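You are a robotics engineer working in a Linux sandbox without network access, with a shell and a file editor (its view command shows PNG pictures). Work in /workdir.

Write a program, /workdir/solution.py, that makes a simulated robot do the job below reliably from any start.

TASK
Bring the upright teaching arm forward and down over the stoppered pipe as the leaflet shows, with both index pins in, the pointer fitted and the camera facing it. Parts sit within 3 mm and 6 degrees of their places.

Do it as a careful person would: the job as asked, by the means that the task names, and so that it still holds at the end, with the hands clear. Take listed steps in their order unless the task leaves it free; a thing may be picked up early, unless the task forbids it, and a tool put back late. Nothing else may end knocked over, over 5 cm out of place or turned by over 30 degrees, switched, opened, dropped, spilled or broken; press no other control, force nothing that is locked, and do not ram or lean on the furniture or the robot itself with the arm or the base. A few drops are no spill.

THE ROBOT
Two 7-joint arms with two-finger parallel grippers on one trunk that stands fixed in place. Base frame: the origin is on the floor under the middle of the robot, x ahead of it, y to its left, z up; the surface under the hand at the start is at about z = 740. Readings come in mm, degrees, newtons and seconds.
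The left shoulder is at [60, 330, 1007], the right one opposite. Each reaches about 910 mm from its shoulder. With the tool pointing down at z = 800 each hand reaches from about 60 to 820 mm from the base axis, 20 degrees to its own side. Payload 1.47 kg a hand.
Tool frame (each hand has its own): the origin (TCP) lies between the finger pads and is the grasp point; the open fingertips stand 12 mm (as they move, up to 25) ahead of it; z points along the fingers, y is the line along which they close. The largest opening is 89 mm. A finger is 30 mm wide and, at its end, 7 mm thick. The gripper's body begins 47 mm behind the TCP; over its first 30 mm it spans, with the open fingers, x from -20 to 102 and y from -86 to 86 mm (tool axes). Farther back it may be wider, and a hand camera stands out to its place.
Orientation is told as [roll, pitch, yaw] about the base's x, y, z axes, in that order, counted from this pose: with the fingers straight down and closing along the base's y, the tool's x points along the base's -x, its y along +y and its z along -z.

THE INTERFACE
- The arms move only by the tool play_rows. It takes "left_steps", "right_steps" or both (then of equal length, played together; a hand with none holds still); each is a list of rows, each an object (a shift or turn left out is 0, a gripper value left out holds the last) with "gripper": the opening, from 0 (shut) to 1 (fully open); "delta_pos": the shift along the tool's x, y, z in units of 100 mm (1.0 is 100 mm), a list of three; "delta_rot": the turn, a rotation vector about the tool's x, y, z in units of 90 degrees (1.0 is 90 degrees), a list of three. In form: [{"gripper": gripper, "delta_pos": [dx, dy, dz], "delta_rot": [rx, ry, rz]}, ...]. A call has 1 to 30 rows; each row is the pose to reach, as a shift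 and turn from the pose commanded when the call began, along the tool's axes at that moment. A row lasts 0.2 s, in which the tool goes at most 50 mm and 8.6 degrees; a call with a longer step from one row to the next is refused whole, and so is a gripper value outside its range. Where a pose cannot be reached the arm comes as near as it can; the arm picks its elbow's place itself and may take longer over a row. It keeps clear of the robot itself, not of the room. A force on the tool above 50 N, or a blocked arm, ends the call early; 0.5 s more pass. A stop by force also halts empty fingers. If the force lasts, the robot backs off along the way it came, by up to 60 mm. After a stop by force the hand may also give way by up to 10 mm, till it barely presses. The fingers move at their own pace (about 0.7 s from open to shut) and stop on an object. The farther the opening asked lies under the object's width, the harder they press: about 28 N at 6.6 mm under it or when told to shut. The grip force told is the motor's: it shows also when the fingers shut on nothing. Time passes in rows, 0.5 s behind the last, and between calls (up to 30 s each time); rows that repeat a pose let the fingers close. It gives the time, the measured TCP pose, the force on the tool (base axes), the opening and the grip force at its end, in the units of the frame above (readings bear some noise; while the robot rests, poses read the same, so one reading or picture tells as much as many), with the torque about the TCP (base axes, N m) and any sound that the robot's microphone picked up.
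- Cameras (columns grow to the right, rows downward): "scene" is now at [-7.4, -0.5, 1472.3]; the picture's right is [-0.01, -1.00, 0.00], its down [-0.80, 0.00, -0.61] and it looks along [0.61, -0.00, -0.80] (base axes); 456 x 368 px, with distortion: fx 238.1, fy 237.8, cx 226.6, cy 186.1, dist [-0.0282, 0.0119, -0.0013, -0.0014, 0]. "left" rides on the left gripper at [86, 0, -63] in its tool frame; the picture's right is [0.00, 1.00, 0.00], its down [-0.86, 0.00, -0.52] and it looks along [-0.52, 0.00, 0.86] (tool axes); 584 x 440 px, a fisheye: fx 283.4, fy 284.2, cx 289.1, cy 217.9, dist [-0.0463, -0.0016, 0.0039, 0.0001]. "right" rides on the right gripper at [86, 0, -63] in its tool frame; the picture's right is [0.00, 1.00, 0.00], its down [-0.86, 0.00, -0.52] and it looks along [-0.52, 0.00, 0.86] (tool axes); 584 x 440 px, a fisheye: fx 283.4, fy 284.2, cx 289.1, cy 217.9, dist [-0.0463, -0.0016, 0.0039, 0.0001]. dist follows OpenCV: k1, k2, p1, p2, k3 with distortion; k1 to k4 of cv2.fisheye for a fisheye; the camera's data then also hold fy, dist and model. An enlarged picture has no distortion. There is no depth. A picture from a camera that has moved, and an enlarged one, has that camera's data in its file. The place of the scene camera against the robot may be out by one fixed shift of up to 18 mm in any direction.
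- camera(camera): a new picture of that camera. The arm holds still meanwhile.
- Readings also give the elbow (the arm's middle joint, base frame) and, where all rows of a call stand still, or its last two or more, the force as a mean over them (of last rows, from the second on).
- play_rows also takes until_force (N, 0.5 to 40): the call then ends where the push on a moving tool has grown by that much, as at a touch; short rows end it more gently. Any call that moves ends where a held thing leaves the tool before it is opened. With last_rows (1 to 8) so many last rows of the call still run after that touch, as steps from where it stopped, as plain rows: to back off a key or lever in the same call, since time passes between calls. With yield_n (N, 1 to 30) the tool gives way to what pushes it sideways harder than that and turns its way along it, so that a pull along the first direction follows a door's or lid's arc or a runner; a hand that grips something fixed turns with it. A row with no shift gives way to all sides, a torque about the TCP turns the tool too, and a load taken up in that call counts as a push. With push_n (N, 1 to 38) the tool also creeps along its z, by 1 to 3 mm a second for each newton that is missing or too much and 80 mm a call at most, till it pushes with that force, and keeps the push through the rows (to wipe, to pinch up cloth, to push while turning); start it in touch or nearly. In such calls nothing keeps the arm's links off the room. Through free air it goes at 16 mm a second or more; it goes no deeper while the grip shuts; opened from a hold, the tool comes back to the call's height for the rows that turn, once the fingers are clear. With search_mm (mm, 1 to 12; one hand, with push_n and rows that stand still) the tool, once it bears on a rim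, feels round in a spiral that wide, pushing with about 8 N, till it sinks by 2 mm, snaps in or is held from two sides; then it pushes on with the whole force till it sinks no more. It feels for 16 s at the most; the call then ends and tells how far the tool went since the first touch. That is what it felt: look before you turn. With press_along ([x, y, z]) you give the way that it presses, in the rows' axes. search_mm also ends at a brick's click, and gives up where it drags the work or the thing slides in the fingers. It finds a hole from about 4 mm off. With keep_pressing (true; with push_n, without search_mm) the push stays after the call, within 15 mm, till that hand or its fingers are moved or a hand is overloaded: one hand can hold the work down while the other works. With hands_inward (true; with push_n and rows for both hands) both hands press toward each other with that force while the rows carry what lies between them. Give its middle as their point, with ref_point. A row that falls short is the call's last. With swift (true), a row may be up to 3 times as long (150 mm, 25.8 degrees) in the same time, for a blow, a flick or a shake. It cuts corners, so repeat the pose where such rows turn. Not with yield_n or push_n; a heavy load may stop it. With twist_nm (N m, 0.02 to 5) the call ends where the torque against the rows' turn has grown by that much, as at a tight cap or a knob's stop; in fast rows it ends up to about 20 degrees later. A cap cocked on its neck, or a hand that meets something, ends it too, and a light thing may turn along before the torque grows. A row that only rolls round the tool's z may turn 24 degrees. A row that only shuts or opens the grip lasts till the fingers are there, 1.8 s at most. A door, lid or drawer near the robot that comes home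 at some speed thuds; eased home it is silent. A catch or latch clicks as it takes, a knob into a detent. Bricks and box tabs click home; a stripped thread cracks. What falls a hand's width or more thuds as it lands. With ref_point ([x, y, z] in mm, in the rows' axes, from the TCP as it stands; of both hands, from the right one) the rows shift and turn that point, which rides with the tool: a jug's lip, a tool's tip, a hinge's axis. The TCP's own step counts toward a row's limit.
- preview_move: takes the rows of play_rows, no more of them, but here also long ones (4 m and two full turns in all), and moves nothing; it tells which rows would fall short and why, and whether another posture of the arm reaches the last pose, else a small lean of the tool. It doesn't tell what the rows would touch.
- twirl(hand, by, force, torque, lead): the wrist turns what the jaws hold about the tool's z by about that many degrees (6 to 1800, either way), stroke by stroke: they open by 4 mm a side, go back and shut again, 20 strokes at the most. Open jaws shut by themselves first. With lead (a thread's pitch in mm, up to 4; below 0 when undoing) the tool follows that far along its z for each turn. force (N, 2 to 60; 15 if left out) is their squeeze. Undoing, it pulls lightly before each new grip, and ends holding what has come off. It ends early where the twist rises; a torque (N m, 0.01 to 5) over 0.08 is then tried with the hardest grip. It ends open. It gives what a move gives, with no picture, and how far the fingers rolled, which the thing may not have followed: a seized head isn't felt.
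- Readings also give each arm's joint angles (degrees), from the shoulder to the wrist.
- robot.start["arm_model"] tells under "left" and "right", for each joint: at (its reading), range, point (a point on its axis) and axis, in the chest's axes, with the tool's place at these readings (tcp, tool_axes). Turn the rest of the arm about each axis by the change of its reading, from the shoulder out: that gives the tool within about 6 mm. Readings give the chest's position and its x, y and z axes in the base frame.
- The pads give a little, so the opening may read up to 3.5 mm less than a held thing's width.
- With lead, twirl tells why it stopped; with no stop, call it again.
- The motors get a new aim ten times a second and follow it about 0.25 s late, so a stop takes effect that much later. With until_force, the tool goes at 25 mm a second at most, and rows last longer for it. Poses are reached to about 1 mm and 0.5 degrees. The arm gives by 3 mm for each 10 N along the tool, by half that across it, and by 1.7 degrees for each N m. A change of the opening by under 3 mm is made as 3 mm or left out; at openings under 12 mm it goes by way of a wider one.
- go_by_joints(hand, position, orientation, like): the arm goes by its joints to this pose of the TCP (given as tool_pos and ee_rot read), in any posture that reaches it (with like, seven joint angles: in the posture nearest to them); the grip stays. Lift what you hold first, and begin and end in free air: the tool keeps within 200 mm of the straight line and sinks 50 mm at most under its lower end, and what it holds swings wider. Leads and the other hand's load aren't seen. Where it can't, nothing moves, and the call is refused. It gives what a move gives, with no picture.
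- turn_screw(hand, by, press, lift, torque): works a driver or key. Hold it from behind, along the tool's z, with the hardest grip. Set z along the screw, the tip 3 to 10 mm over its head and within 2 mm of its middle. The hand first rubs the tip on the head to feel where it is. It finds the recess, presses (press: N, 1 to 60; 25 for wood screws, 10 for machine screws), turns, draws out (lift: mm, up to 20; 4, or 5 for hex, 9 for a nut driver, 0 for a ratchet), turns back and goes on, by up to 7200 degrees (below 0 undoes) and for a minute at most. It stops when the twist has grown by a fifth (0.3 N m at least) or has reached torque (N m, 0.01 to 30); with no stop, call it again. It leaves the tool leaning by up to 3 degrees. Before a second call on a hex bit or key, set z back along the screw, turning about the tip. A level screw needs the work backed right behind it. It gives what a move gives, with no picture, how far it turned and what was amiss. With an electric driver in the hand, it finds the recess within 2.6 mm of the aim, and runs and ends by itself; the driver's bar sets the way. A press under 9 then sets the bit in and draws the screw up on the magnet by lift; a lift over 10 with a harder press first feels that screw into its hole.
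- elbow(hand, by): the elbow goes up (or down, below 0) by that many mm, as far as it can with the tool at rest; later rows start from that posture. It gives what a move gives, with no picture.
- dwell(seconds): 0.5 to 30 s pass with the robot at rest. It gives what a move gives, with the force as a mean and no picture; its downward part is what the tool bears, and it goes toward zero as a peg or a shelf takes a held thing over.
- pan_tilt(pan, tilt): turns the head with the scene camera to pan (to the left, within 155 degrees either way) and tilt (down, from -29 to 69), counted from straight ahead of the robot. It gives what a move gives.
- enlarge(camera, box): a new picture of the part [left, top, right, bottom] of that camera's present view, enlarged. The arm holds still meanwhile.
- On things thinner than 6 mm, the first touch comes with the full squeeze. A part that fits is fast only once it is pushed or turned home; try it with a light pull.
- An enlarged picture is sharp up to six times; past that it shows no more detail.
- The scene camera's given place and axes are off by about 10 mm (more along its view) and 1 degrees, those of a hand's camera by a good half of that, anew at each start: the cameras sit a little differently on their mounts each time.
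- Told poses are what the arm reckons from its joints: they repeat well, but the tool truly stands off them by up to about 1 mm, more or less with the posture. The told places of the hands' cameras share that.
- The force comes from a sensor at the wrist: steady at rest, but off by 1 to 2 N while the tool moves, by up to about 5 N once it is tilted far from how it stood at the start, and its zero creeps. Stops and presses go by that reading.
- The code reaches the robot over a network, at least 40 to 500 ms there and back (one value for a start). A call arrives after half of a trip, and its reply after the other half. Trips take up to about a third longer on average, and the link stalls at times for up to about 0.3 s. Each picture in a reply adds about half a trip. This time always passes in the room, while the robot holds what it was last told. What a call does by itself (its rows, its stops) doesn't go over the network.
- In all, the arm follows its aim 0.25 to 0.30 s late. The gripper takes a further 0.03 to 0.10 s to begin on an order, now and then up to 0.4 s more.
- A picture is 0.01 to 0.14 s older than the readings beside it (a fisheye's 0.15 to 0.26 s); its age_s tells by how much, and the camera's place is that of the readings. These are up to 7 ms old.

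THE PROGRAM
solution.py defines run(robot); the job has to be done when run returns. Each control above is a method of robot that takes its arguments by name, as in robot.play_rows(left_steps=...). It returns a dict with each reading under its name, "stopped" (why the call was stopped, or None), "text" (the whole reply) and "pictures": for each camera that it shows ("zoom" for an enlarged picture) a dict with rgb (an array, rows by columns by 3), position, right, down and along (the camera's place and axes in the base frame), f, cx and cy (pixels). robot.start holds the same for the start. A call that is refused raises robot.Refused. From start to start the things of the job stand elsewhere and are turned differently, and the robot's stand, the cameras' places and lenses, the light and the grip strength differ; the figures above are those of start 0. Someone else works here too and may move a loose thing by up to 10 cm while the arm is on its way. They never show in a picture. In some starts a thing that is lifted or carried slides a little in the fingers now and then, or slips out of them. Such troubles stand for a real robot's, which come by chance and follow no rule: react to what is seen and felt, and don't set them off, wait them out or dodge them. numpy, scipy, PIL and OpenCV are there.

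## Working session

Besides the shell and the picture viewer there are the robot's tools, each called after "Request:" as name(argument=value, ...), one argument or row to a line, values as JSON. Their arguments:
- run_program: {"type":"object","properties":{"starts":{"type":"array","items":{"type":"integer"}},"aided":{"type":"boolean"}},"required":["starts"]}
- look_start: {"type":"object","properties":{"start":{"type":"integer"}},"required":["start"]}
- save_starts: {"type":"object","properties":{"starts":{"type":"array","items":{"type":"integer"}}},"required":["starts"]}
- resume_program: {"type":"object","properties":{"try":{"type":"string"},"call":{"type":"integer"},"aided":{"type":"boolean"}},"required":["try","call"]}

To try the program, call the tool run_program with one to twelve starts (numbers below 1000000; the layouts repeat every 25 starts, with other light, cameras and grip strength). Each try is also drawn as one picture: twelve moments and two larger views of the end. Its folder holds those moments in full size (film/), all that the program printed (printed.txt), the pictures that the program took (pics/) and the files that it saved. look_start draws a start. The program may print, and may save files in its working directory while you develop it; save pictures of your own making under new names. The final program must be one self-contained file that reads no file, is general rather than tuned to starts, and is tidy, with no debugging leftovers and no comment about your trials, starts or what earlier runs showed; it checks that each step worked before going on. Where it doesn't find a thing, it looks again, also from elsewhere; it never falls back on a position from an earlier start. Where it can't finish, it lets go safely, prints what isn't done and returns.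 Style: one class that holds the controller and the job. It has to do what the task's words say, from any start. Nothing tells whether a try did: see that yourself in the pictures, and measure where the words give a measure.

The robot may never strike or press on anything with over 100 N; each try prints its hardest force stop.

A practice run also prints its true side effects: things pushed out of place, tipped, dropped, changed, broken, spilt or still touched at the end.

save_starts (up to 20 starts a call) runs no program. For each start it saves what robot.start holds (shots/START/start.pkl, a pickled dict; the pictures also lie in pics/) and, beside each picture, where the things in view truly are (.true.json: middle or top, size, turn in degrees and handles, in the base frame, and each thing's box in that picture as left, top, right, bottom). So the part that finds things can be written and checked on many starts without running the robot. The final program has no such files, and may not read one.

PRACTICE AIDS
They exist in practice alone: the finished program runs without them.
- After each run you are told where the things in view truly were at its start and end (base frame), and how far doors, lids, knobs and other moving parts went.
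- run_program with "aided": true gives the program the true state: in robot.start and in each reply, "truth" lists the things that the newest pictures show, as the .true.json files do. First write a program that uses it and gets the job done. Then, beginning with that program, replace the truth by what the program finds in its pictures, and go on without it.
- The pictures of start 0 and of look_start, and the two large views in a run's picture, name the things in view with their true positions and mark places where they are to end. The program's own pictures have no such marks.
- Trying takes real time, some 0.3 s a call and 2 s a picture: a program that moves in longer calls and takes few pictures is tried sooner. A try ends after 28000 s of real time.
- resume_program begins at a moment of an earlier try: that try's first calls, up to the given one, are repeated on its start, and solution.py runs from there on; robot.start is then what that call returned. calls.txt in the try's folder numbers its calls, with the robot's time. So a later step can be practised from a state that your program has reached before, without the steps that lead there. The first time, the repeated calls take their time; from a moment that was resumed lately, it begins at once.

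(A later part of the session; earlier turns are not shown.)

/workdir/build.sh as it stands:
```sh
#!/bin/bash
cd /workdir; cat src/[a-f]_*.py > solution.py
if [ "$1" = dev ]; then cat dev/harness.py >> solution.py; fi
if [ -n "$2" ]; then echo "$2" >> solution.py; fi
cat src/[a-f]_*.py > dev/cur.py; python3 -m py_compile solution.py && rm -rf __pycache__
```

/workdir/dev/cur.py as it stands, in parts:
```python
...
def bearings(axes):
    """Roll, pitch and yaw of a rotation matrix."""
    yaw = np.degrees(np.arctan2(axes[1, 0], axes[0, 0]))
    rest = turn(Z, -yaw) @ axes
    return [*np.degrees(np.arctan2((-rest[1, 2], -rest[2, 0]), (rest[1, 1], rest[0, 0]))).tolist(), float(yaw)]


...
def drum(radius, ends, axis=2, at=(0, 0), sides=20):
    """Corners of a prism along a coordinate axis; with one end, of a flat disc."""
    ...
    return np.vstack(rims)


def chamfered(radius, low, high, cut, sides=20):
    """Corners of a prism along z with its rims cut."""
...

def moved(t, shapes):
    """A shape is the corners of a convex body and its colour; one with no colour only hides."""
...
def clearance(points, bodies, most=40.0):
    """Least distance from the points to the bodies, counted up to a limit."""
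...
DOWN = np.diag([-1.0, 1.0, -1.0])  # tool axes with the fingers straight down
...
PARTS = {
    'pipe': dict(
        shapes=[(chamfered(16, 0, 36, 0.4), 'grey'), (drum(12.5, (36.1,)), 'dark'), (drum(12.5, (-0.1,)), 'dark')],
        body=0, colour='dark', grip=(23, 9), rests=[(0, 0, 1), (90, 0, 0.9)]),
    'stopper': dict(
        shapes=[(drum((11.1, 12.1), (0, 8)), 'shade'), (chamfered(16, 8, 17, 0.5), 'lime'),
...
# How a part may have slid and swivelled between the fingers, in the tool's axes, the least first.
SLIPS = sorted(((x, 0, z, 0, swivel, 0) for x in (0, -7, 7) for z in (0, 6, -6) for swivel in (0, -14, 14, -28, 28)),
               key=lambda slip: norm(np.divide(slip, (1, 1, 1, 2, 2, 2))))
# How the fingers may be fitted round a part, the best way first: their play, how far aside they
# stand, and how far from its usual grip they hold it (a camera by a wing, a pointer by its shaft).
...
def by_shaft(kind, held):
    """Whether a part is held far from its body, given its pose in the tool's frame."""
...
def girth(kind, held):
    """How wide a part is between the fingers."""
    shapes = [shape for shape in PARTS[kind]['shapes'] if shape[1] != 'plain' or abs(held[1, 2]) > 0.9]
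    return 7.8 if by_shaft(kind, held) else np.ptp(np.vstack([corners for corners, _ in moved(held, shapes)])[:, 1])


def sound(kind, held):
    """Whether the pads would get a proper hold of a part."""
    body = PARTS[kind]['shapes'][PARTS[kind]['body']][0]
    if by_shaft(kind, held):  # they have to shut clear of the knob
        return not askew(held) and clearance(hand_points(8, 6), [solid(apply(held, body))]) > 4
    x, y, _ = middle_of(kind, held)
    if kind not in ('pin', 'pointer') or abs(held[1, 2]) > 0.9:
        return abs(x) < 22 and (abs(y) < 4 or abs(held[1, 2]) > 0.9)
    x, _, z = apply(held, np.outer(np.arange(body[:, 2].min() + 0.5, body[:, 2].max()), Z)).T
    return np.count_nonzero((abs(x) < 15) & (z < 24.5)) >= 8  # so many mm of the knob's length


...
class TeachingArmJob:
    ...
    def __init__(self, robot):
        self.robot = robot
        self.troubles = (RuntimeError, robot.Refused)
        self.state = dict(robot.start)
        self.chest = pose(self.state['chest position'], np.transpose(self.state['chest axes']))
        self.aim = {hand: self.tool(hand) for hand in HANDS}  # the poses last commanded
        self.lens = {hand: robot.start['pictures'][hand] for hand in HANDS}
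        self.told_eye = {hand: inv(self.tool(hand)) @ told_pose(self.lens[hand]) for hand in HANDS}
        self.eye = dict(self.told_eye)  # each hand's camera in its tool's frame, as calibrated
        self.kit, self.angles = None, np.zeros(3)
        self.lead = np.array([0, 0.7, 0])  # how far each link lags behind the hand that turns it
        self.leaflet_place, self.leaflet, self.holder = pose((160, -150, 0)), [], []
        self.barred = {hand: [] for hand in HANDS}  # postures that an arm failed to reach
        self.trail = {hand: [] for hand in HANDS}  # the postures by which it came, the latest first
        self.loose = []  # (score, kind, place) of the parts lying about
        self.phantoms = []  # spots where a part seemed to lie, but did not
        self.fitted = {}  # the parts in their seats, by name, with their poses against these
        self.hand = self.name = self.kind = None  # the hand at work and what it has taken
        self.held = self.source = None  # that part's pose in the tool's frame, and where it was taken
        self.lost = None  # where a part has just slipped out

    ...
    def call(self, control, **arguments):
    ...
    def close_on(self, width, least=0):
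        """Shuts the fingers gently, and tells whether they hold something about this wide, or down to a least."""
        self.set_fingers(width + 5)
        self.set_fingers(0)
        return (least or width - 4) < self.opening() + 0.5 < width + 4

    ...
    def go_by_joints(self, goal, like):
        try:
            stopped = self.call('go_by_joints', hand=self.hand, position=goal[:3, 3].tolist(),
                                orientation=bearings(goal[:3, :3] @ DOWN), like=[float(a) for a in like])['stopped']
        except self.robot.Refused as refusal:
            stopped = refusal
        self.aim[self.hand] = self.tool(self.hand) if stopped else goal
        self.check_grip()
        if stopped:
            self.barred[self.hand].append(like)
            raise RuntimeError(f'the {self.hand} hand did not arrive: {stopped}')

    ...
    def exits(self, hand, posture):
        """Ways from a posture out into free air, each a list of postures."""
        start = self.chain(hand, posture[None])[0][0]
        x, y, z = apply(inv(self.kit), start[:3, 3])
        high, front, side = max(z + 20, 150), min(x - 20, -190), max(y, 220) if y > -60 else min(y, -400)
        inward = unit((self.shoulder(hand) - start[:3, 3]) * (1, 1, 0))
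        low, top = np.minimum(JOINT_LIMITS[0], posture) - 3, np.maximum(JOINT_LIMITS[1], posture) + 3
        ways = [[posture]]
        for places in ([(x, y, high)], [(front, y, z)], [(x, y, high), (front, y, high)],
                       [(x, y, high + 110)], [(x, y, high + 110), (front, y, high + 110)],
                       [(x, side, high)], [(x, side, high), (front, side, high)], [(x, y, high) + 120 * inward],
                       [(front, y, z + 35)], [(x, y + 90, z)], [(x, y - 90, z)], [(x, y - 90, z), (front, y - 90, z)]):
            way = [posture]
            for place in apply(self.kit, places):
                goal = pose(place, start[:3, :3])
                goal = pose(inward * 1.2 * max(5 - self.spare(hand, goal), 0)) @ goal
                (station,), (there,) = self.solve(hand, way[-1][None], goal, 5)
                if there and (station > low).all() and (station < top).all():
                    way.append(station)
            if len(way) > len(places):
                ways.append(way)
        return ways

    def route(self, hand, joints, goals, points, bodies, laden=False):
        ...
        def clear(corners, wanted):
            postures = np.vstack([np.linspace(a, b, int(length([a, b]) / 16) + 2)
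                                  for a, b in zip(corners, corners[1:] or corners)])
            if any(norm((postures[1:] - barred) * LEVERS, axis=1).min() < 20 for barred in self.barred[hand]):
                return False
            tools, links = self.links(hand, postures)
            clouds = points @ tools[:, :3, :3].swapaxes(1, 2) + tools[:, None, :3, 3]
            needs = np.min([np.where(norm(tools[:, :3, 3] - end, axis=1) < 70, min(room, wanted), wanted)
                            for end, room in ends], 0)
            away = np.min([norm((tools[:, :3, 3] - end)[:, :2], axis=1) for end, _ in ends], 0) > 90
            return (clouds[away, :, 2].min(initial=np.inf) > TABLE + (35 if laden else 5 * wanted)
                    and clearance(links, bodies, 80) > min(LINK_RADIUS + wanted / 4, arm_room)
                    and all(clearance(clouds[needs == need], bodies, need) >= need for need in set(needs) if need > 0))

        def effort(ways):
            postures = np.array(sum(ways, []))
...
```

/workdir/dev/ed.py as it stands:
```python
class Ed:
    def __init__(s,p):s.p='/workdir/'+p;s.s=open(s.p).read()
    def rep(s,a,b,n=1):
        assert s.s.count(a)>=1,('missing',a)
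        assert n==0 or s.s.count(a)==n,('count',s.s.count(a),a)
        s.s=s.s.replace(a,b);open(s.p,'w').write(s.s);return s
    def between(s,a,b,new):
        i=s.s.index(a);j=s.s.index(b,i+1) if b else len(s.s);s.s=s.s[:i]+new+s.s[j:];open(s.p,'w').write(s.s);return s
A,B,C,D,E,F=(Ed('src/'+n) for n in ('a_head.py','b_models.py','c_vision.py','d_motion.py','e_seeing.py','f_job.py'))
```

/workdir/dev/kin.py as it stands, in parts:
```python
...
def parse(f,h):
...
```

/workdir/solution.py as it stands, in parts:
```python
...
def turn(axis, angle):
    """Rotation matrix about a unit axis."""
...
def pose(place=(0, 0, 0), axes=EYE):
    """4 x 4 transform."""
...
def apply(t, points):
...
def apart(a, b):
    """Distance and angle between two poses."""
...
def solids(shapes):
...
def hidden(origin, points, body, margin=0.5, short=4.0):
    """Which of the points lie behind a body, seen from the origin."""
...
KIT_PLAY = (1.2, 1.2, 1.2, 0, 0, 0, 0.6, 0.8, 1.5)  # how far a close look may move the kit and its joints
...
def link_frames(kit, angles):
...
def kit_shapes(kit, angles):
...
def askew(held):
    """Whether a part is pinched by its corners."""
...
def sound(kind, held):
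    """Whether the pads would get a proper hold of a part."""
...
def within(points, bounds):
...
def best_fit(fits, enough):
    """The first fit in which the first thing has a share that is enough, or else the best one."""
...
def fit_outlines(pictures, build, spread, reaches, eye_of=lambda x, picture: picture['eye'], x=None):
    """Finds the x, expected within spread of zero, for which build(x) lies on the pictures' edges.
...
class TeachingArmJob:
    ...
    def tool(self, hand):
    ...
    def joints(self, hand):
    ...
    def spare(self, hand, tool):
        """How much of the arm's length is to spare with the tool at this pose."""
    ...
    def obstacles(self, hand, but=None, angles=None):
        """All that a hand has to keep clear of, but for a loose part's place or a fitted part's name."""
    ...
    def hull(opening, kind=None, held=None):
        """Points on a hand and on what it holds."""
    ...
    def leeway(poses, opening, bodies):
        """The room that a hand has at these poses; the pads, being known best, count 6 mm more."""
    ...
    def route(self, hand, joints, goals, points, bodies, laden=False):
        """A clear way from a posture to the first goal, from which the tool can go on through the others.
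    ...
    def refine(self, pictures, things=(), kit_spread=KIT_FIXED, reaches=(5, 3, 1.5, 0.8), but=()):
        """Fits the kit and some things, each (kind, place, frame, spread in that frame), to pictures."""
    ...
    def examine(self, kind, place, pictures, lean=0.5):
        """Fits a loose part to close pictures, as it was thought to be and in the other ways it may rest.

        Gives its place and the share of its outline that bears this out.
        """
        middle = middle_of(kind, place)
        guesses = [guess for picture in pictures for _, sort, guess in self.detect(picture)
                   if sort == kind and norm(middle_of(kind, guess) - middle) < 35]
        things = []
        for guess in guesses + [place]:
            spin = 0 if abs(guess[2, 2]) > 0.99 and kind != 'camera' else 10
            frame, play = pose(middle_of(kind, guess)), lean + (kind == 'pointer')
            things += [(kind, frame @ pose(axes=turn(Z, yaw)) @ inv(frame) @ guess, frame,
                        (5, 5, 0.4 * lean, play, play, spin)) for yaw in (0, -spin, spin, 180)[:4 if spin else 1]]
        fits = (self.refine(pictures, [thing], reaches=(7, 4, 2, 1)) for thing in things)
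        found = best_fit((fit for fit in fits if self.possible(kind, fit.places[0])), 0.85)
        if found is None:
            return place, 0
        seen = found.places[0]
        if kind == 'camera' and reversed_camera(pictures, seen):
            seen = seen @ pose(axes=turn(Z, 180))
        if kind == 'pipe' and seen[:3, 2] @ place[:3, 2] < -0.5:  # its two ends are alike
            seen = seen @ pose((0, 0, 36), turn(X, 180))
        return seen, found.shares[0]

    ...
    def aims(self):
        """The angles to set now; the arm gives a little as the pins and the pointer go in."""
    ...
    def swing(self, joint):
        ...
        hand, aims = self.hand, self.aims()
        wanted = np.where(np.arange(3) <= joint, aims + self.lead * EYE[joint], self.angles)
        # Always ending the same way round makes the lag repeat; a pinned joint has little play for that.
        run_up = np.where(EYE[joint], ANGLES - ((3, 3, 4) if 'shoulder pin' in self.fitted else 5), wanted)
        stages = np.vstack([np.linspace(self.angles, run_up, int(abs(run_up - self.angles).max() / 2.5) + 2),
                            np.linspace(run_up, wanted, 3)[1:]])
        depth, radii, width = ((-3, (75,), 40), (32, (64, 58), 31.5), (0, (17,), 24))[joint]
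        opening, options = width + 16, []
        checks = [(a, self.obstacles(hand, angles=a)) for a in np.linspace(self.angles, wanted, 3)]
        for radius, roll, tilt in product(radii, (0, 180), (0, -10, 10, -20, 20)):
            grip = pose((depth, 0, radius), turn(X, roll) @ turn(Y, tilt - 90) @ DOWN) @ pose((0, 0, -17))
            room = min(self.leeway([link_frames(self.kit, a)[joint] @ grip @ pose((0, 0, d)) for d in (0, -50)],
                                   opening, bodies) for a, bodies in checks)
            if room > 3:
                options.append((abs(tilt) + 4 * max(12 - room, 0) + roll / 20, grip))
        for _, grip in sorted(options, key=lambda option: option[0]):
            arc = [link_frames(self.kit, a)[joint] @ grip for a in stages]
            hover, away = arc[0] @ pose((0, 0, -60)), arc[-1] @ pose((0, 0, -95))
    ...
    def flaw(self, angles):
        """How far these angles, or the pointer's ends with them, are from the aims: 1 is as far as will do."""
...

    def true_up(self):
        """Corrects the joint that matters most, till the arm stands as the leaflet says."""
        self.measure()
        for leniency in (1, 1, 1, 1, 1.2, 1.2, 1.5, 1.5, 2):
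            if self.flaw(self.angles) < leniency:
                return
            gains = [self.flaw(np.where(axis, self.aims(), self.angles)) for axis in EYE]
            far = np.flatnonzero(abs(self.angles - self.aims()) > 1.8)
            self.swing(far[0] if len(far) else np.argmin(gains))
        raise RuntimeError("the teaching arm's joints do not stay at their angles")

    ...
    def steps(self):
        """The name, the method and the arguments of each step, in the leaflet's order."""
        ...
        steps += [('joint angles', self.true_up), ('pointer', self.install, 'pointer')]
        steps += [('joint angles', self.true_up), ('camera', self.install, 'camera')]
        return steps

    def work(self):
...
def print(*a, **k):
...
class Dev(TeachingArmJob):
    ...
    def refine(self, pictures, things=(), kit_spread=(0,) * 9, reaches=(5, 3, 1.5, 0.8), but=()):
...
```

Request:
run_program(
  starts=[206,208,209,210,211,225],
  aided=true,
)

```text
start 206: the program ran to its end; ended at 541 s after 326 calls; force stops 0; side effects: none; picture: runs/042_start206/film.png
truly, at the start (base frame, mm): index pin middle [476.0, 112.0, 748.0], turned -110.0 degrees; index pin middle [493.0, 2.0, 748.0], turned -92.0 degrees; practice pipe middle [403.0, 47.0, 758.0], turned 17.0 degrees; pipe stopper middle [589.0, 366.0, 748.0], turned 177.0 degrees; mast camera middle [466.0, -83.0, 752.0], turned 21.0 degrees; teach pointer middle [498.0, -205.0, 797.0], turned -67.0 degrees; teaching wrist middle [627.0, 160.0, 1039.0], turned to -0.0 degrees (shut -10.0, open 95.0); teaching forearm middle [657.0, 160.0, 973.0], turned to -0.0 degrees (shut -10.0, open 95.0); teaching upper arm middle [628.0, 160.0, 896.0], turned to -0.0 degrees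 (shut -10.0, open 55.0); tool holder middle [530.0, -192.0, 754.0], turned -67.0 degrees; green hose plug middle [510.0, -485.0, 747.0], turned 90.0 degrees; yellow hose plug middle [468.0, -509.0, 747.0], turned 90.0 degrees
truly, at the end (base frame, mm): index pin middle [601.0, 140.0, 845.0], turned -90.0 degrees; index pin middle [634.0, 60.0, 895.0], turned -90.0 degrees; practice pipe middle [622.0, -4.0, 770.0], turned 18.0 degrees; pipe stopper middle [622.0, -4.0, 788.0], turned 177.0 degrees; mast camera middle [668.0, -54.0, 787.0], turned -90.0 degrees; teach pointer middle [623.0, -6.0, 853.0], turned -67.0 degrees; yellow hose plug middle [468.0, -509.0, 747.0], turned 90.0 degrees
truly, parts that move: teaching wrist turns from -10 (shut) to 95 (open) degrees: -0 at the start, -0 to 70.1 on the way, 70.1 at the end; teaching forearm turns from -10 (shut) to 95 (open) degrees: -0 at the start, -0 to 69.7 on the way, 69.4 at the end; teaching upper arm turns from -10 (shut) to 55 (open) degrees: -0 at the start, -0 to 40.6 on the way, 40.6 at the end
The teaching arm is set up.
real 256s, robot 540s, 326 calls

start 208: the program ran to its end; ended at 575 s after 313 calls; force stops 0; side effects: none; picture: runs/042_start208/film.png
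truly, at the start (base frame, mm): index pin middle [502.0, 132.0, 748.0], turned -73.0 degrees; index pin middle [501.0, -4.0, 748.0], turned -86.0 degrees; practice pipe middle [433.0, 217.0, 758.0], turned -171.0 degrees; pipe stopper middle [544.0, 260.0, 748.0], turned -153.0 degrees; mast camera middle [508.0, -184.0, 752.0], turned -98.0 degrees; teach pointer middle [605.0, -119.0, 797.0], turned -90.0 degrees; teaching wrist middle [627.0, 160.0, 1039.0], turned to -0.0 degrees (shut -10.0, open 95.0); teaching forearm middle [657.0, 160.0, 973.0], turned to -0.0 degrees (shut -10.0, open 95.0); teaching upper arm middle [628.0, 160.0, 896.0], turned to -0.0 degrees (shut -10.0, open 55.0); tool holder middle [639.0, -119.0, 754.0], turned -90.0 degrees
truly, at the end (base frame, mm): index pin middle [600.0, 140.0, 845.0], turned -90.0 degrees; index pin middle [634.0, 60.0, 895.0], turned -90.0 degrees; practice pipe middle [622.0, -5.0, 770.0], turned -155.0 degrees; pipe stopper middle [622.0, -5.0, 788.0], turned -154.0 degrees; mast camera middle [668.0, -54.0, 787.0], turned -90.0 degrees; teach pointer middle [623.0, -6.0, 853.0], turned -89.0 degrees; yellow hose plug middle [468.0, -509.0, 747.0], turned 90.0 degrees
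truly, parts that move: teaching wrist turns from -10 (shut) to 95 (open) degrees: -0 at the start, -0 to 70.6 on the way, 70.6 at the end; teaching forearm turns from -10 (shut) to 95 (open) degrees: -0 at the start, -0 to 69.5 on the way, 69.5 at the end; teaching upper arm turns from -10 (shut) to 55 (open) degrees: -0 at the start, -0 to 40.5 on the way, 40.5 at the end
The teaching arm is set up.
real 253s, robot 574s, 313 calls

start 209: the program ran to its end; ended at 609 s after 350 calls; force stops 0; side effects: none; picture: runs/042_start209/film.png
truly, at the start (base frame, mm): index pin middle [443.0, -36.0, 748.0], turned -111.0 degrees; index pin middle [460.0, 37.0, 748.0], turned -62.0 degrees; practice pipe middle [617.0, 221.0, 758.0], turned -75.0 degrees; pipe stopper middle [674.0, 174.0, 748.0], turned 9.0 degrees; mast camera middle [677.0, -274.0, 752.0], turned 43.0 degrees; teach pointer middle [524.0, -294.0, 797.0], turned -68.0 degrees; teaching wrist middle [627.0, 60.0, 1039.0], turned to -0.0 degrees (shut -10.0, open 95.0); teaching forearm middle [657.0, 60.0, 973.0], turned to -0.0 degrees (shut -10.0, open 95.0); teaching upper arm middle [628.0, 60.0, 896.0], turned to -0.0 degrees (shut -10.0, open 55.0); tool holder middle [555.0, -282.0, 754.0], turned -68.0 degrees
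truly, at the end (base frame, mm): index pin middle [634.0, -40.0, 895.0], turned -90.0 degrees; index pin middle [601.0, 40.0, 845.0], turned -90.0 degrees; practice pipe middle [623.0, -105.0, 770.0], turned -104.0 degrees; pipe stopper middle [623.0, -105.0, 788.0], turned 49.0 degrees; mast camera middle [668.0, -154.0, 787.0], turned -90.0 degrees; teach pointer middle [623.0, -105.0, 852.0], turned -63.0 degrees
truly, parts that move: teaching wrist turns from -10 (shut) to 95 (open) degrees: -0 at the start, -0.1 to 69.8 on the way, 69.7 at the end; teaching forearm turns from -10 (shut) to 95 (open) degrees: -0 at the start, -0 to 70.2 on the way, 70.2 at the end; teaching upper arm turns from -10 (shut) to 55 (open) degrees: -0 at the start, -0.1 to 40.4 on the way, 40.3 at the end
The teaching arm is set up.
real 271s, robot 609s, 350 calls

start 210: the program ran to its end; ended at 534 s after 344 calls; force stops 0; side effects: none; picture: runs/042_start210/film.png
truly, at the start (base frame, mm): index pin middle [460.0, 67.0, 748.0], turned -73.0 degrees; index pin middle [489.0, -104.0, 748.0], turned -93.0 degrees; practice pipe middle [426.0, -6.0, 758.0], turned 68.0 degrees; pipe stopper middle [541.0, 358.0, 748.0], turned 65.0 degrees; mast camera middle [504.0, -195.0, 752.0], turned 145.0 degrees; teach pointer middle [541.0, -238.0, 797.0], turned -64.0 degrees; teaching wrist middle [627.0, 110.0, 1039.0], turned to -0.0 degrees (shut -10.0, open 95.0); teaching forearm middle [657.0, 110.0, 973.0], turned to -0.0 degrees (shut -10.0, open 95.0); teaching upper arm middle [628.0, 110.0, 896.0], turned to -0.0 degrees (shut -10.0, open 55.0); tool holder middle [572.0, -224.0, 754.0], turned -64.0 degrees
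truly, at the end (base frame, mm): index pin middle [600.0, 91.0, 844.0], turned -90.0 degrees; index pin middle [634.0, 11.0, 895.0], turned -90.0 degrees; practice pipe middle [623.0, -54.0, 770.0], turned 74.0 degrees; pipe stopper middle [623.0, -54.0, 788.0], turned 65.0 degrees; mast camera middle [668.0, -104.0, 787.0], turned -90.0 degrees; teach pointer middle [623.0, -55.0, 853.0], turned -61.0 degrees
truly, parts that move: teaching wrist turns from -10 (shut) to 95 (open) degrees: -0 at the start, -0 to 70.4 on the way, 70.4 at the end; teaching forearm turns from -10 (shut) to 95 (open) degrees: -0 at the start, -0 to 69.5 on the way, 69.5 at the end; teaching upper arm turns from -10 (shut) to 55 (open) degrees: -0 at the start, -0 to 40.8 on the way, 40.3 at the end
The teaching arm is set up.
real 252s, robot 534s, 344 calls

start 211: the program ran to its end; ended at 579 s after 330 calls; force stops 0; side effects: none; picture: runs/042_start211/film.png
truly, at the start (base frame, mm): index pin middle [565.0, 244.0, 748.0], turned -76.0 degrees; index pin middle [475.0, 96.0, 748.0], turned -97.0 degrees; practice pipe middle [425.0, 275.0, 758.0], turned -34.0 degrees; pipe stopper middle [687.0, 410.0, 748.0], turned 34.0 degrees; mast camera middle [403.0, -139.0, 775.0], turned -131.0 degrees; teach pointer middle [561.0, -174.0, 797.0], turned -128.0 degrees; teaching wrist middle [627.0, 160.0, 1039.0], turned to -0.0 degrees (shut -10.0, open 95.0); teaching forearm middle [657.0, 160.0, 973.0], turned to -0.0 degrees (shut -10.0, open 95.0); teaching upper arm middle [628.0, 160.0, 896.0], turned to -0.0 degrees (shut -10.0, open 55.0); tool holder middle [587.0, -195.0, 754.0], turned -128.0 degrees
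truly, at the end (base frame, mm): index pin middle [601.0, 140.0, 845.0], turned -91.0 degrees; index pin middle [634.0, 60.0, 894.0], turned -90.0 degrees; practice pipe middle [623.0, -5.0, 770.0], turned -33.0 degrees; pipe stopper middle [623.0, -5.0, 788.0], turned 66.0 degrees; mast camera middle [668.0, -54.0, 787.0], turned -89.0 degrees; teach pointer middle [623.0, -6.0, 853.0], turned -124.0 degrees; yellow hose plug middle [468.0, -509.0, 747.0], turned 90.0 degrees
truly, parts that move: teaching wrist turns from -10 (shut) to 95 (open) degrees: -0 at the start, -0 to 70.6 on the way, 70.5 at the end; teaching forearm turns from -10 (shut) to 95 (open) degrees: -0 at the start, -0 to 69.3 on the way, 69.3 at the end; teaching upper arm turns from -10 (shut) to 55 (open) degrees: -0 at the start, -0 to 40.6 on the way, 40.6 at the end
The fingers missed the stopper.
The teaching arm is set up.
real 253s, robot 579s, 330 calls

start 225: the program ran to its end; ended at 537 s after 357 calls; force stops 0; side effects: none; picture: runs/042_start225/film.png
truly, at the start (base frame, mm): index pin middle [465.0, 4.0, 748.0], turned -79.0 degrees; index pin middle [504.0, -114.0, 748.0], turned -91.0 degrees; practice pipe middle [535.0, 235.0, 758.0], turned 150.0 degrees; pipe stopper middle [761.0, 150.0, 748.0], turned -145.0 degrees; mast camera middle [401.0, -145.0, 752.0], turned -157.0 degrees; teach pointer middle [659.0, -262.0, 797.0], turned -83.0 degrees; teaching wrist middle [627.0, 110.0, 1039.0], turned to -0.0 degrees (shut -10.0, open 95.0); teaching forearm middle [657.0, 110.0, 973.0], turned to -0.0 degrees (shut -10.0, open 95.0); teaching upper arm middle [628.0, 110.0, 896.0], turned to -0.0 degrees (shut -10.0, open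 55.0)
truly, at the end (base frame, mm): index pin middle [601.0, 90.0, 845.0], turned -90.0 degrees; index pin middle [634.0, 10.0, 895.0], turned -90.0 degrees; practice pipe middle [623.0, -56.0, 770.0], turned 151.0 degrees; pipe stopper middle [623.0, -55.0, 788.0], turned -145.0 degrees; mast camera middle [668.0, -104.0, 787.0], turned -90.0 degrees; teach pointer middle [623.0, -55.0, 853.0], turned -81.0 degrees
truly, parts that move: teaching wrist turns from -10 (shut) to 95 (open) degrees: -0 at the start, -0 to 76.3 on the way, 69.6 at the end; teaching forearm turns from -10 (shut) to 95 (open) degrees: -0 at the start, -0 to 70.8 on the way, 69.8 at the end; teaching upper arm turns from -10 (shut) to 55 (open) degrees: -0 at the start, -0 to 40.4 on the way, 40.4 at the end
The teaching arm is set up.
real 259s, robot 537s, 357 calls
```

```bash
cd /workdir && dev/sm.sh 042_start225 "STEP swing" "STEP install camera" 190 | grep -vE "examine|pick" | head -50
```

```text
STEP swing 0 call 109
 fit17 measure [127 128 129 130] kit [-0.6 -0.3 -0.3] [39.3 0.1 0.1] share [83.4 94.2 93.6 81.7] TRUE [39.3 0.1 0]
STEP swing 1 call 130
 fit18 measure [143 144 145 146] kit [-0.4 -0.5 -0.3] [39.5 69.7 0 ] share [83.5 93.2 85.7 77.9] TRUE [39.5 69.7 0.2]
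STEP swing 2 call 146
 fit19 measure [161 162 163 164] kit [-0.2 -0.5 0.1] [39.6 69.6 69.9] share [83.7 92.2 87.2 71.9] TRUE [39.7 69.6 70.1]
STEP true_up call 164
 fit20 measure [167 168 169 170] kit [-0.3 -0.5 0 ] [39.7 69.6 69.8] share [84 92.8 88 69.6] TRUE [39.7 69.6 70.1]
STEP install shoulder pin call 170
 fit31 sight [185] ['pin' [-0.1 0.3 0.1 0.2 0.4 0 ]] kit [0.2 0.2 0.1] [39.6 69.6 69.8] share [86 88.7 16.7 0 0 ]
 fit33 sight [187] ['pin' [0  0  0  0.4 0.2 -0.1]] kit [0.4 0 0.3] [39.6 69.6 69.8] share [75.5 87.8 0 0 0 ]
 fit34 inspect [195] ['pin' [-0.1 0.1 0.6 1  -0.9 -1.4]] kit [0 0.2 0.4] [39.5 69.6 69.8] share [85.1 87.6 50 0 0 ]
 inspect shoulder pin [-0.6 -0.7 0.7] [-0.9 -1 ] TRUE [[601 90 845] -90 92 [504 -114 748] -91 90] [39.7 69.6 70.1]
STEP install elbow pin call 195
 fit45 sight [207] ['pin' [0  -0.1 0.1 0.1 0.4 0 ]] kit [0 0.4 0.3] [39.6 69.7 69.9] share [85.7 83.9 84.1 50 84.6]
 fit47 sight [209] ['pin' [0.1 0  0  0.3 -0.3 0 ]] kit [-0.1 0.4 0.2] [39.6 69.6 70.1] share [80.8 79.2 79.5 44.4 81.1]
 fit48 inspect [216] ['pin' [0.1 -0.2 1.8 4  0.6 0.5]] kit [0 0.1 -0.1] [39.7 69.7 70 ] share [76.6 76.1 53.7 58.3 65 ]
 inspect elbow pin [0.4 -2.3 14.3] [0.6 -4 ] TRUE [[601 90 845] -90 92 [621 11 895] -90 95] [39.7 69.7 70.1]
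 fit49 inspect [219] ['pin' [-0.2 0  -0.2 -0.1 -0.7 2.4]] kit [0.1 0.7 0.3] [39.6 69.8 70 ] share [86 92.4 81.8 58.3 0 ]
 inspect elbow pin [0.8 -2.4 14.2] [0.1 -3.9] TRUE [[601 90 845] -90 92 [621 11 895] -90 95] [39.7 69.7 70.1]
 fit50 inspect [225] ['pin' [-0.2 -0.1 1.7 0.8 0  -5.6]] kit [0.1 0.7 0.3] [39.8 69.9 70 ] share [81 84 78.7 66.7 0 ]
 inspect elbow pin [0.3 -0.3 1.7] [0  -0.8] TRUE [[601 90 845] -90 92 [634 11 896] -90 92] [39.8 69.8 70.1]
STEP true_up call 225
 fit51 measure [233 234 235 236] kit [-0.5 -0.6 -0.2] [39.8 69.9 69.9] share [82.4 93 87 72.8] TRUE [39.8 69.8 70.1]
STEP install pointer call 236
 fit56 sight [250] ['pointer' [-0.3 0  0.2 0.1 -0.1 0 ]] kit [-0.1 -0.1 -0.2] [39.9 69.7 70.2] share [77.9 96.9 74.3 90.1 81.1]
 fit58 sight [252] ['pointer' [-0.2 0  0.2 0  -0.1 0 ]] kit [-0.1 0 -0.1] [39.9 69.6 70 ] share [82.8 97.1 67.9 89.3 81.4]
 #255 t387 pl r 21 {uf3} [625.2 -54.3 965.1] [0 0 0] F [-0.5 -0.5 -0.8] op 17.7 TOUCH21
 fit59 sight [256] ['pointer' [-2.5 -0.2 3  -0.1 7.8 0 ]] kit [0 0.1 0.2] [40 69.8 69.8] share [81.4 94.8 0 85.4 84.5]
 threaded True gap 37.7 TRUE [[624 -55 892] -78 1] [40 70 69.6]
 fit61 inspect [260] ['pointer' [-0.2 -0.2 -2.2 0.5 -0.7 0 ]] kit [0 0 0.2] [40.4 70.5 69.7] share [75.5 94.4 77.1 90 78 ]
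 inspect pointer [-0.4 0  0.1] [-0.7 0.6] TRUE [[623 -55 851] -79 1] [40.4 70.8 69.5]
STEP true_up call 260
 fit62 measure [265 266 267 268] kit [-0.5 -0.7 0 ] [40.3 70.9 69.1] share [83.1 94.1 89.7 72.9] TRUE [40.4 70.8 69.5]
 fit63 measure [282 283 284 285] kit [-0.3 -0.4 -0.3] [40.4 70 76 ] share [83.4 93.9 88.9 73.1] TRUE [40.4 69.9 76.2]
 fit64 measure [299 300 301 302] kit [-0.7 0 -0.4] [40.4 70 69.3] share [82.1 93 90.3 71 ] TRUE [40.4 69.8 69.6]
```

```bash
cd /workdir && for n in 100 105 110 115 120; do echo $n $(cat src/*.py | awk -v n=$n 'length>n' | wc -l); done; grep -n '' src/*.py | awk -F: '{l=$0; sub(/^[^:]*:[^:]*:/,"",l); if(length(l)>110) print $1":"$2":"length(l)}' | tr '\n' ' '; python3 -m pyflakes dev/cur.py 2>&1 | head; python3 -m pycodestyle --max-line-length=120 dev/cur.py 2>&1 | head
```

```text
100 135
105 64
110 26
115 11
120 2
src/a_head.py:48:111 src/b_models.py:66:115 src/b_models.py:84:117 src/b_models.py:208:116 src/d_motion.py:76:114 src/d_motion.py:89:116 src/d_motion.py:249:112 src/d_motion.py:250:119 src/d_motion.py:286:119 src/e_seeing.py:81:112 src/e_seeing.py:196:112 src/e_seeing.py:232:115 src/e_seeing.py:289:117 src/e_seeing.py:292:118 src/f_job.py:36:113 src/f_job.py:42:111 src/f_job.py:47:131 src/f_job.py:48:138 src/f_job.py:93:114 src/f_job.py:224:111 src/f_job.py:382:112 src/f_job.py:407:111 src/f_job.py:410:119 src/f_job.py:514:112 src/f_job.py:543:111 src/f_job.py:544:116 
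python3.13: No module named pyflakes
python3.13: No module named pycodestyle
```

```bash
cd /workdir && python3 - <<'X'
exec(open('dev/ed.py').read())
A.rep("""    return [*np.degrees(np.arctan2((-rest[1, 2], -rest[2, 0]), (rest[1, 1], rest[0, 0]))).tolist(), float(yaw)]
""", """    roll, pitch = np.degrees(np.arctan2((-rest[1, 2], -rest[2, 0]), (rest[1, 1], rest[0, 0])))
    return [float(roll), float(pitch), float(yaw)]
""")
B.rep("""        shapes=[(chamfered(16, 0, 36, 0.4), 'grey'), (drum(12.5, (36.1,)), 'dark'), (drum(12.5, (-0.1,)), 'dark')],
""", """        shapes=[(chamfered(16, 0, 36, 0.4), 'grey'),
                (drum(12.5, (36.1,)), 'dark'), (drum(12.5, (-0.1,)), 'dark')],
""")
B.rep("""SLIPS = sorted(((x, 0, z, 0, swivel, 0) for x in (0, -7, 7) for z in (0, 6, -6) for swivel in (0, -14, 14, -28, 28)),
""", """SLIPS = sorted(((x, 0, z, 0, swivel, 0)
                for x, z, swivel in product((0, -7, 7), (0, 6, -6), (0, -14, 14, -28, 28))),
""")
B.rep("""    shapes = [shape for shape in PARTS[kind]['shapes'] if shape[1] != 'plain' or abs(held[1, 2]) > 0.9]
    return 7.8 if by_shaft(kind, held) else np.ptp(np.vstack([corners for corners, _ in moved(held, shapes)])[:, 1])
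""", """    if by_shaft(kind, held):
        return 7.8
    shapes = [shape for shape in PARTS[kind]['shapes'] if shape[1] != 'plain' or abs(held[1, 2]) > 0.9]
    return np.ptp(np.vstack([corners for corners, _ in moved(held, shapes)])[:, 1])
""")
D.rep("""        \"\"\"Shuts the fingers gently, and tells whether they hold something about this wide, or down to a least.\"\"\"
""", """        \"\"\"Shuts the fingers gently. Tells whether they hold something about this wide, or down to a least.\"\"\"
""")
D.rep("""            stopped = self.call('go_by_joints', hand=self.hand, position=goal[:3, 3].tolist(),
                                orientation=bearings(goal[:3, :3] @ DOWN), like=[float(a) for a in like])['stopped']
""", """            stopped = self.call('go_by_joints', hand=self.hand, position=goal[:3, 3].tolist(),
                                orientation=bearings(goal[:3, :3] @ DOWN), like=like.tolist())['stopped']
""")
D.rep("""        for places in ([(x, y, high)], [(front, y, z)], [(x, y, high), (front, y, high)],
                       [(x, y, high + 110)], [(x, y, high + 110), (front, y, high + 110)],
                       [(x, side, high)], [(x, side, high), (front, side, high)], [(x, y, high) + 120 * inward],
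                       [(front, y, z + 35)], [(x, y + 90, z)], [(x, y - 90, z)], [(x, y - 90, z), (front, y - 90, z)]):
""", """        for places in ([(x, y, high)], [(front, y, z)], [(x, y, high), (front, y, high)],
                       [(x, y, high + 110)], [(x, y, high + 110), (front, y, high + 110)],
                       [(x, side, high)], [(x, side, high), (front, side, high)],
                       [(x, y, high) + 120 * inward], [(front, y, z + 35)],
                       [(x, y + 90, z)], [(x, y - 90, z)], [(x, y - 90, z), (front, y - 90, z)]):
""")
D.rep("""                    and all(clearance(clouds[needs == need], bodies, need) >= need for need in set(needs) if need > 0))
""", """                    and all(clearance(clouds[needs == need], bodies, need) >= need
                            for need in set(needs) if need > 0))
""")
D.rep("""        self.troubles = (RuntimeError, robot.Refused)
""", """        self.troubles = (RuntimeError, ValueError, cv2.error, robot.Refused)
""")
X
for l in 81 196 232 289 292; do sed -n "${l}p" src/e_seeing.py; done; for l in 36 42 47 48 93 224 382 407 410 514 543 544; do sed -n "${l}p" src/f_job.py; done
```

```text
        """Moves the leaflet, by up to a reach in x, y and yaw, to where its foot best parts it from the mat."""
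            if within(apply(inv(self.kit), middle), bounds) and not (floor and (kind, pitch) == ('pointer', 0)):
            return clearance(middle, bodies) > 3 and not any(hidden(origin, middle[None], b, 0)[0] for b in bodies)
            shapes += [(corners, colour if any(kit_spread) else None) for corners, colour in kit_shapes(kit, angles)]
        x, hits, marks = fit_outlines(pictures, build, np.concatenate([kit_spread, *(t[3] for t in things)]), reaches)
        bodies = bodies + solids(moved(place, [shape for shape in PARTS[kind]['shapes'] if shape[1] == 'plain']))
                if ready and any(offset) or not sound(kind, held) or self.spare(hand, pose(Z * 55) @ tool) < 0:
                    cost = (4 * max(12 - room, 0) + 60 / play + abs(aside) + norm(offset) / 2 + apart(self.aim[hand], tool)[1] / 20
                            + abs(tilt) * (2 if ready else 0.1) + 60 * abs(across @ axis) + 60 * by_shaft(kind, held) + 140 * askew(held))
                        (5, 5, 0.4 * lean, play, play, spin)) for yaw in (0, -spin, spin, 180)[:4 if spin else 1]]
            goals = [pose(out * (depth + 22)) @ tool, tool, pose((out if depth else -tool[:3, 2]) * 50) @ tool]
            found = best_fit((self.refine(pictures, [(kind, seat @ guess, frame, spread)], KIT_PLAY, but=[name])
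                    options.append((8 * max(14 - room, 0) + apart(self.aim[hand], behind @ grip)[1] / 5, grip))
                route = self.route(hand, self.joints(hand), [behind @ grip, seat @ grip], points, self.obstacles(hand))
            room = min(self.leeway([link_frames(self.kit, a)[joint] @ grip @ pose((0, 0, d)) for d in (0, -50)],
        """How far these angles, or the pointer's ends with them, are from the aims: 1 is as far as will do."""
        ends, aimed = (apply(link_frames(self.kit, a)[2], [(0, 0, -30), (0, 0, 70)]) for a in (angles, self.aims()))
```

```bash
cd /workdir && python3 - <<'X'
exec(open('dev/ed.py').read())
E.rep("""        \"\"\"Moves the leaflet, by up to a reach in x, y and yaw, to where its foot best parts it from the mat.\"\"\"
""", """        \"\"\"Moves the leaflet, within a reach in x, y and yaw, to where its foot best parts it from the mat.\"\"\"
""")
E.rep("""            if within(apply(inv(self.kit), middle), bounds) and not (floor and (kind, pitch) == ('pointer', 0)):
""", """            if floor and (kind, pitch) == ('pointer', 0):  # it stands only in its holder
                continue
            if within(apply(inv(self.kit), middle), bounds):
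""")
E.rep("""            return clearance(middle, bodies) > 3 and not any(hidden(origin, middle[None], b, 0)[0] for b in bodies)
""", """            return (clearance(middle, bodies) > 3
                    and not any(hidden(origin, middle[None], body, 0)[0] for body in bodies))
""")
E.rep("""            shapes += [(corners, colour if any(kit_spread) else None) for corners, colour in kit_shapes(kit, angles)]
""", """            shapes += [(corners, colour if any(kit_spread) else None)
                       for corners, colour in kit_shapes(kit, angles)]
""")
E.rep("""        x, hits, marks = fit_outlines(pictures, build, np.concatenate([kit_spread, *(t[3] for t in things)]), reaches)
""", """        spread = np.concatenate([kit_spread, *(thing[3] for thing in things)])
        x, hits, marks = fit_outlines(pictures, build, spread, reaches)
""")
F.rep("""        bodies = bodies + solids(moved(place, [shape for shape in PARTS[kind]['shapes'] if shape[1] == 'plain']))
""", """        shafts = [shape for shape in PARTS[kind]['shapes'] if shape[1] == 'plain']
        bodies = bodies + solids(moved(place, shafts))
""")
F.rep("""                if ready and any(offset) or not sound(kind, held) or self.spare(hand, pose(Z * 55) @ tool) < 0:
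                    continue
""", """                if (ready and any(offset) or not sound(kind, held)
                        or self.spare(hand, pose(Z * 55) @ tool) < 0):
                    continue
""")
F.rep("""                    cost = (4 * max(12 - room, 0) + 60 / play + abs(aside) + norm(offset) / 2 + apart(self.aim[hand], tool)[1] / 20
                            + abs(tilt) * (2 if ready else 0.1) + 60 * abs(across @ axis) + 60 * by_shaft(kind, held) + 140 * askew(held))
""", """                    cost = 4 * max(12 - room, 0) + 60 / play + abs(aside) + norm(offset) / 2
                    cost += apart(self.aim[hand], tool)[1] / 20 + abs(tilt) * (2 if ready else 0.1)
                    cost += 60 * abs(across @ axis) + 60 * by_shaft(kind, held) + 140 * askew(held)
""")
F.rep("""            things += [(kind, frame @ pose(axes=turn(Z, yaw)) @ inv(frame) @ guess, frame,
                        (5, 5, 0.4 * lean, play, play, spin)) for yaw in (0, -spin, spin, 180)[:4 if spin else 1]]
""", """            spread = (5, 5, 0.4 * lean, play, play, spin)
            things += [(kind, frame @ pose(axes=turn(Z, yaw)) @ inv(frame) @ guess, frame, spread)
                       for yaw in ((0, -spin, spin, 180) if spin else (0,))]
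""")
F.rep("""            goals = [pose(out * (depth + 22)) @ tool, tool, pose((out if depth else -tool[:3, 2]) * 50) @ tool]
""", """            retreat = (out if depth else -tool[:3, 2]) * 50
            goals = [pose(out * (depth + 22)) @ tool, tool, pose(retreat) @ tool]
""")
F.rep("""            found = best_fit((self.refine(pictures, [(kind, seat @ guess, frame, spread)], KIT_PLAY, but=[name])
                              for guess in guesses), 0.7)
""", """            things = [(kind, seat @ guess, frame, spread) for guess in guesses]
            found = best_fit((self.refine(pictures, [thing], KIT_PLAY, but=[name]) for thing in things), 0.7)
""")
F.rep("""                    options.append((8 * max(14 - room, 0) + apart(self.aim[hand], behind @ grip)[1] / 5, grip))
            points = self.hull(max(*openings, self.state[hand + '_opening']))
""", """                    cost = 8 * max(14 - room, 0) + apart(self.aim[hand], behind @ grip)[1] / 5
                    options.append((cost, grip))
            points, around = self.hull(max(*openings, self.state[hand + '_opening'])), self.obstacles(hand)
""")
F.rep("""                route = self.route(hand, self.joints(hand), [behind @ grip, seat @ grip], points, self.obstacles(hand))
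""", """                route = self.route(hand, self.joints(hand), [behind @ grip, seat @ grip], points, around)
""")
F.rep("""        checks = [(a, self.obstacles(hand, angles=a)) for a in np.linspace(self.angles, wanted, 3)]
""", """        checks = [(link_frames(self.kit, a)[joint], self.obstacles(hand, angles=a))
                  for a in np.linspace(self.angles, wanted, 3)]
""")
F.rep("""            room = min(self.leeway([link_frames(self.kit, a)[joint] @ grip @ pose((0, 0, d)) for d in (0, -50)],
                                   opening, bodies) for a, bodies in checks)
""", """            room = min(self.leeway([link @ grip, link @ grip @ pose((0, 0, -50))], opening, bodies)
                       for link, bodies in checks)
""")
F.rep("""        \"\"\"How far these angles, or the pointer's ends with them, are from the aims: 1 is as far as will do.\"\"\"
        ends, aimed = (apply(link_frames(self.kit, a)[2], [(0, 0, -30), (0, 0, 70)]) for a in (angles, self.aims()))
""", """        \"\"\"How far these angles, and with them the pointer's ends, are from the aims: up to 1 will do.\"\"\"
        ends, aimed = (apply(link_frames(self.kit, a)[2], [(0, 0, -30), (0, 0, 70)])
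                       for a in (angles, self.aims()))
""")
F.rep("""    def true_up(self):
""", """    def true_up(self, allowed=1):
""")
F.rep("""            if self.flaw(self.angles) < leniency:
""", """            if self.flaw(self.angles) < max(allowed, leniency):
""")
F.rep("""        steps += [('joint angles', self.true_up), ('camera', self.install, 'camera')]
        return steps
""", """        steps += [('joint angles', self.true_up), ('camera', self.install, 'camera')]
        return steps + [('last look at the joint angles', self.true_up, 1.5)]
""")
X
cat src/*.py | awk 'length>110' ; grep -n "go_by_joints(" src/*.py; ./build.sh; python3 - <<'X'
import ast,re
s=open('/workdir/solution.py').read()
t=ast.parse(s)
names=set(re.findall(r'\w+',s))
import collections
c=collections.Counter(re.findall(r'\w+',s))
defs=[n.name for n in ast.walk(t) if isinstance(n,(ast.FunctionDef,ast.ClassDef))]+[x.id for n in t.body if isinstance(n,ast.Assign) for tg in n.targets for x in ast.walk(tg) if isinstance(x,ast.Name)]
print('unused:',[d for d in defs if c[d]<2])
for n in t.body:
    if isinstance(n,(ast.Import,ast.ImportFrom)):
        for a in n.names:
            if c[a.asname or a.name]<2: print('unused import',a.name)
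X
```

```text
src/d_motion.py:86:    def go_by_joints(self, goal, like):
src/d_motion.py:104:            self.go_by_joints(tool, posture)
src/f_job.py:571:            self.go_by_joints(PARKED[hand], EASY_JOINTS)
unused: ['__init__']
```

```bash
cd /workdir && ./build.sh dev && rm -rf dev/src_v6 && cp -r src dev/src_v6
```

```text
(no output)
```

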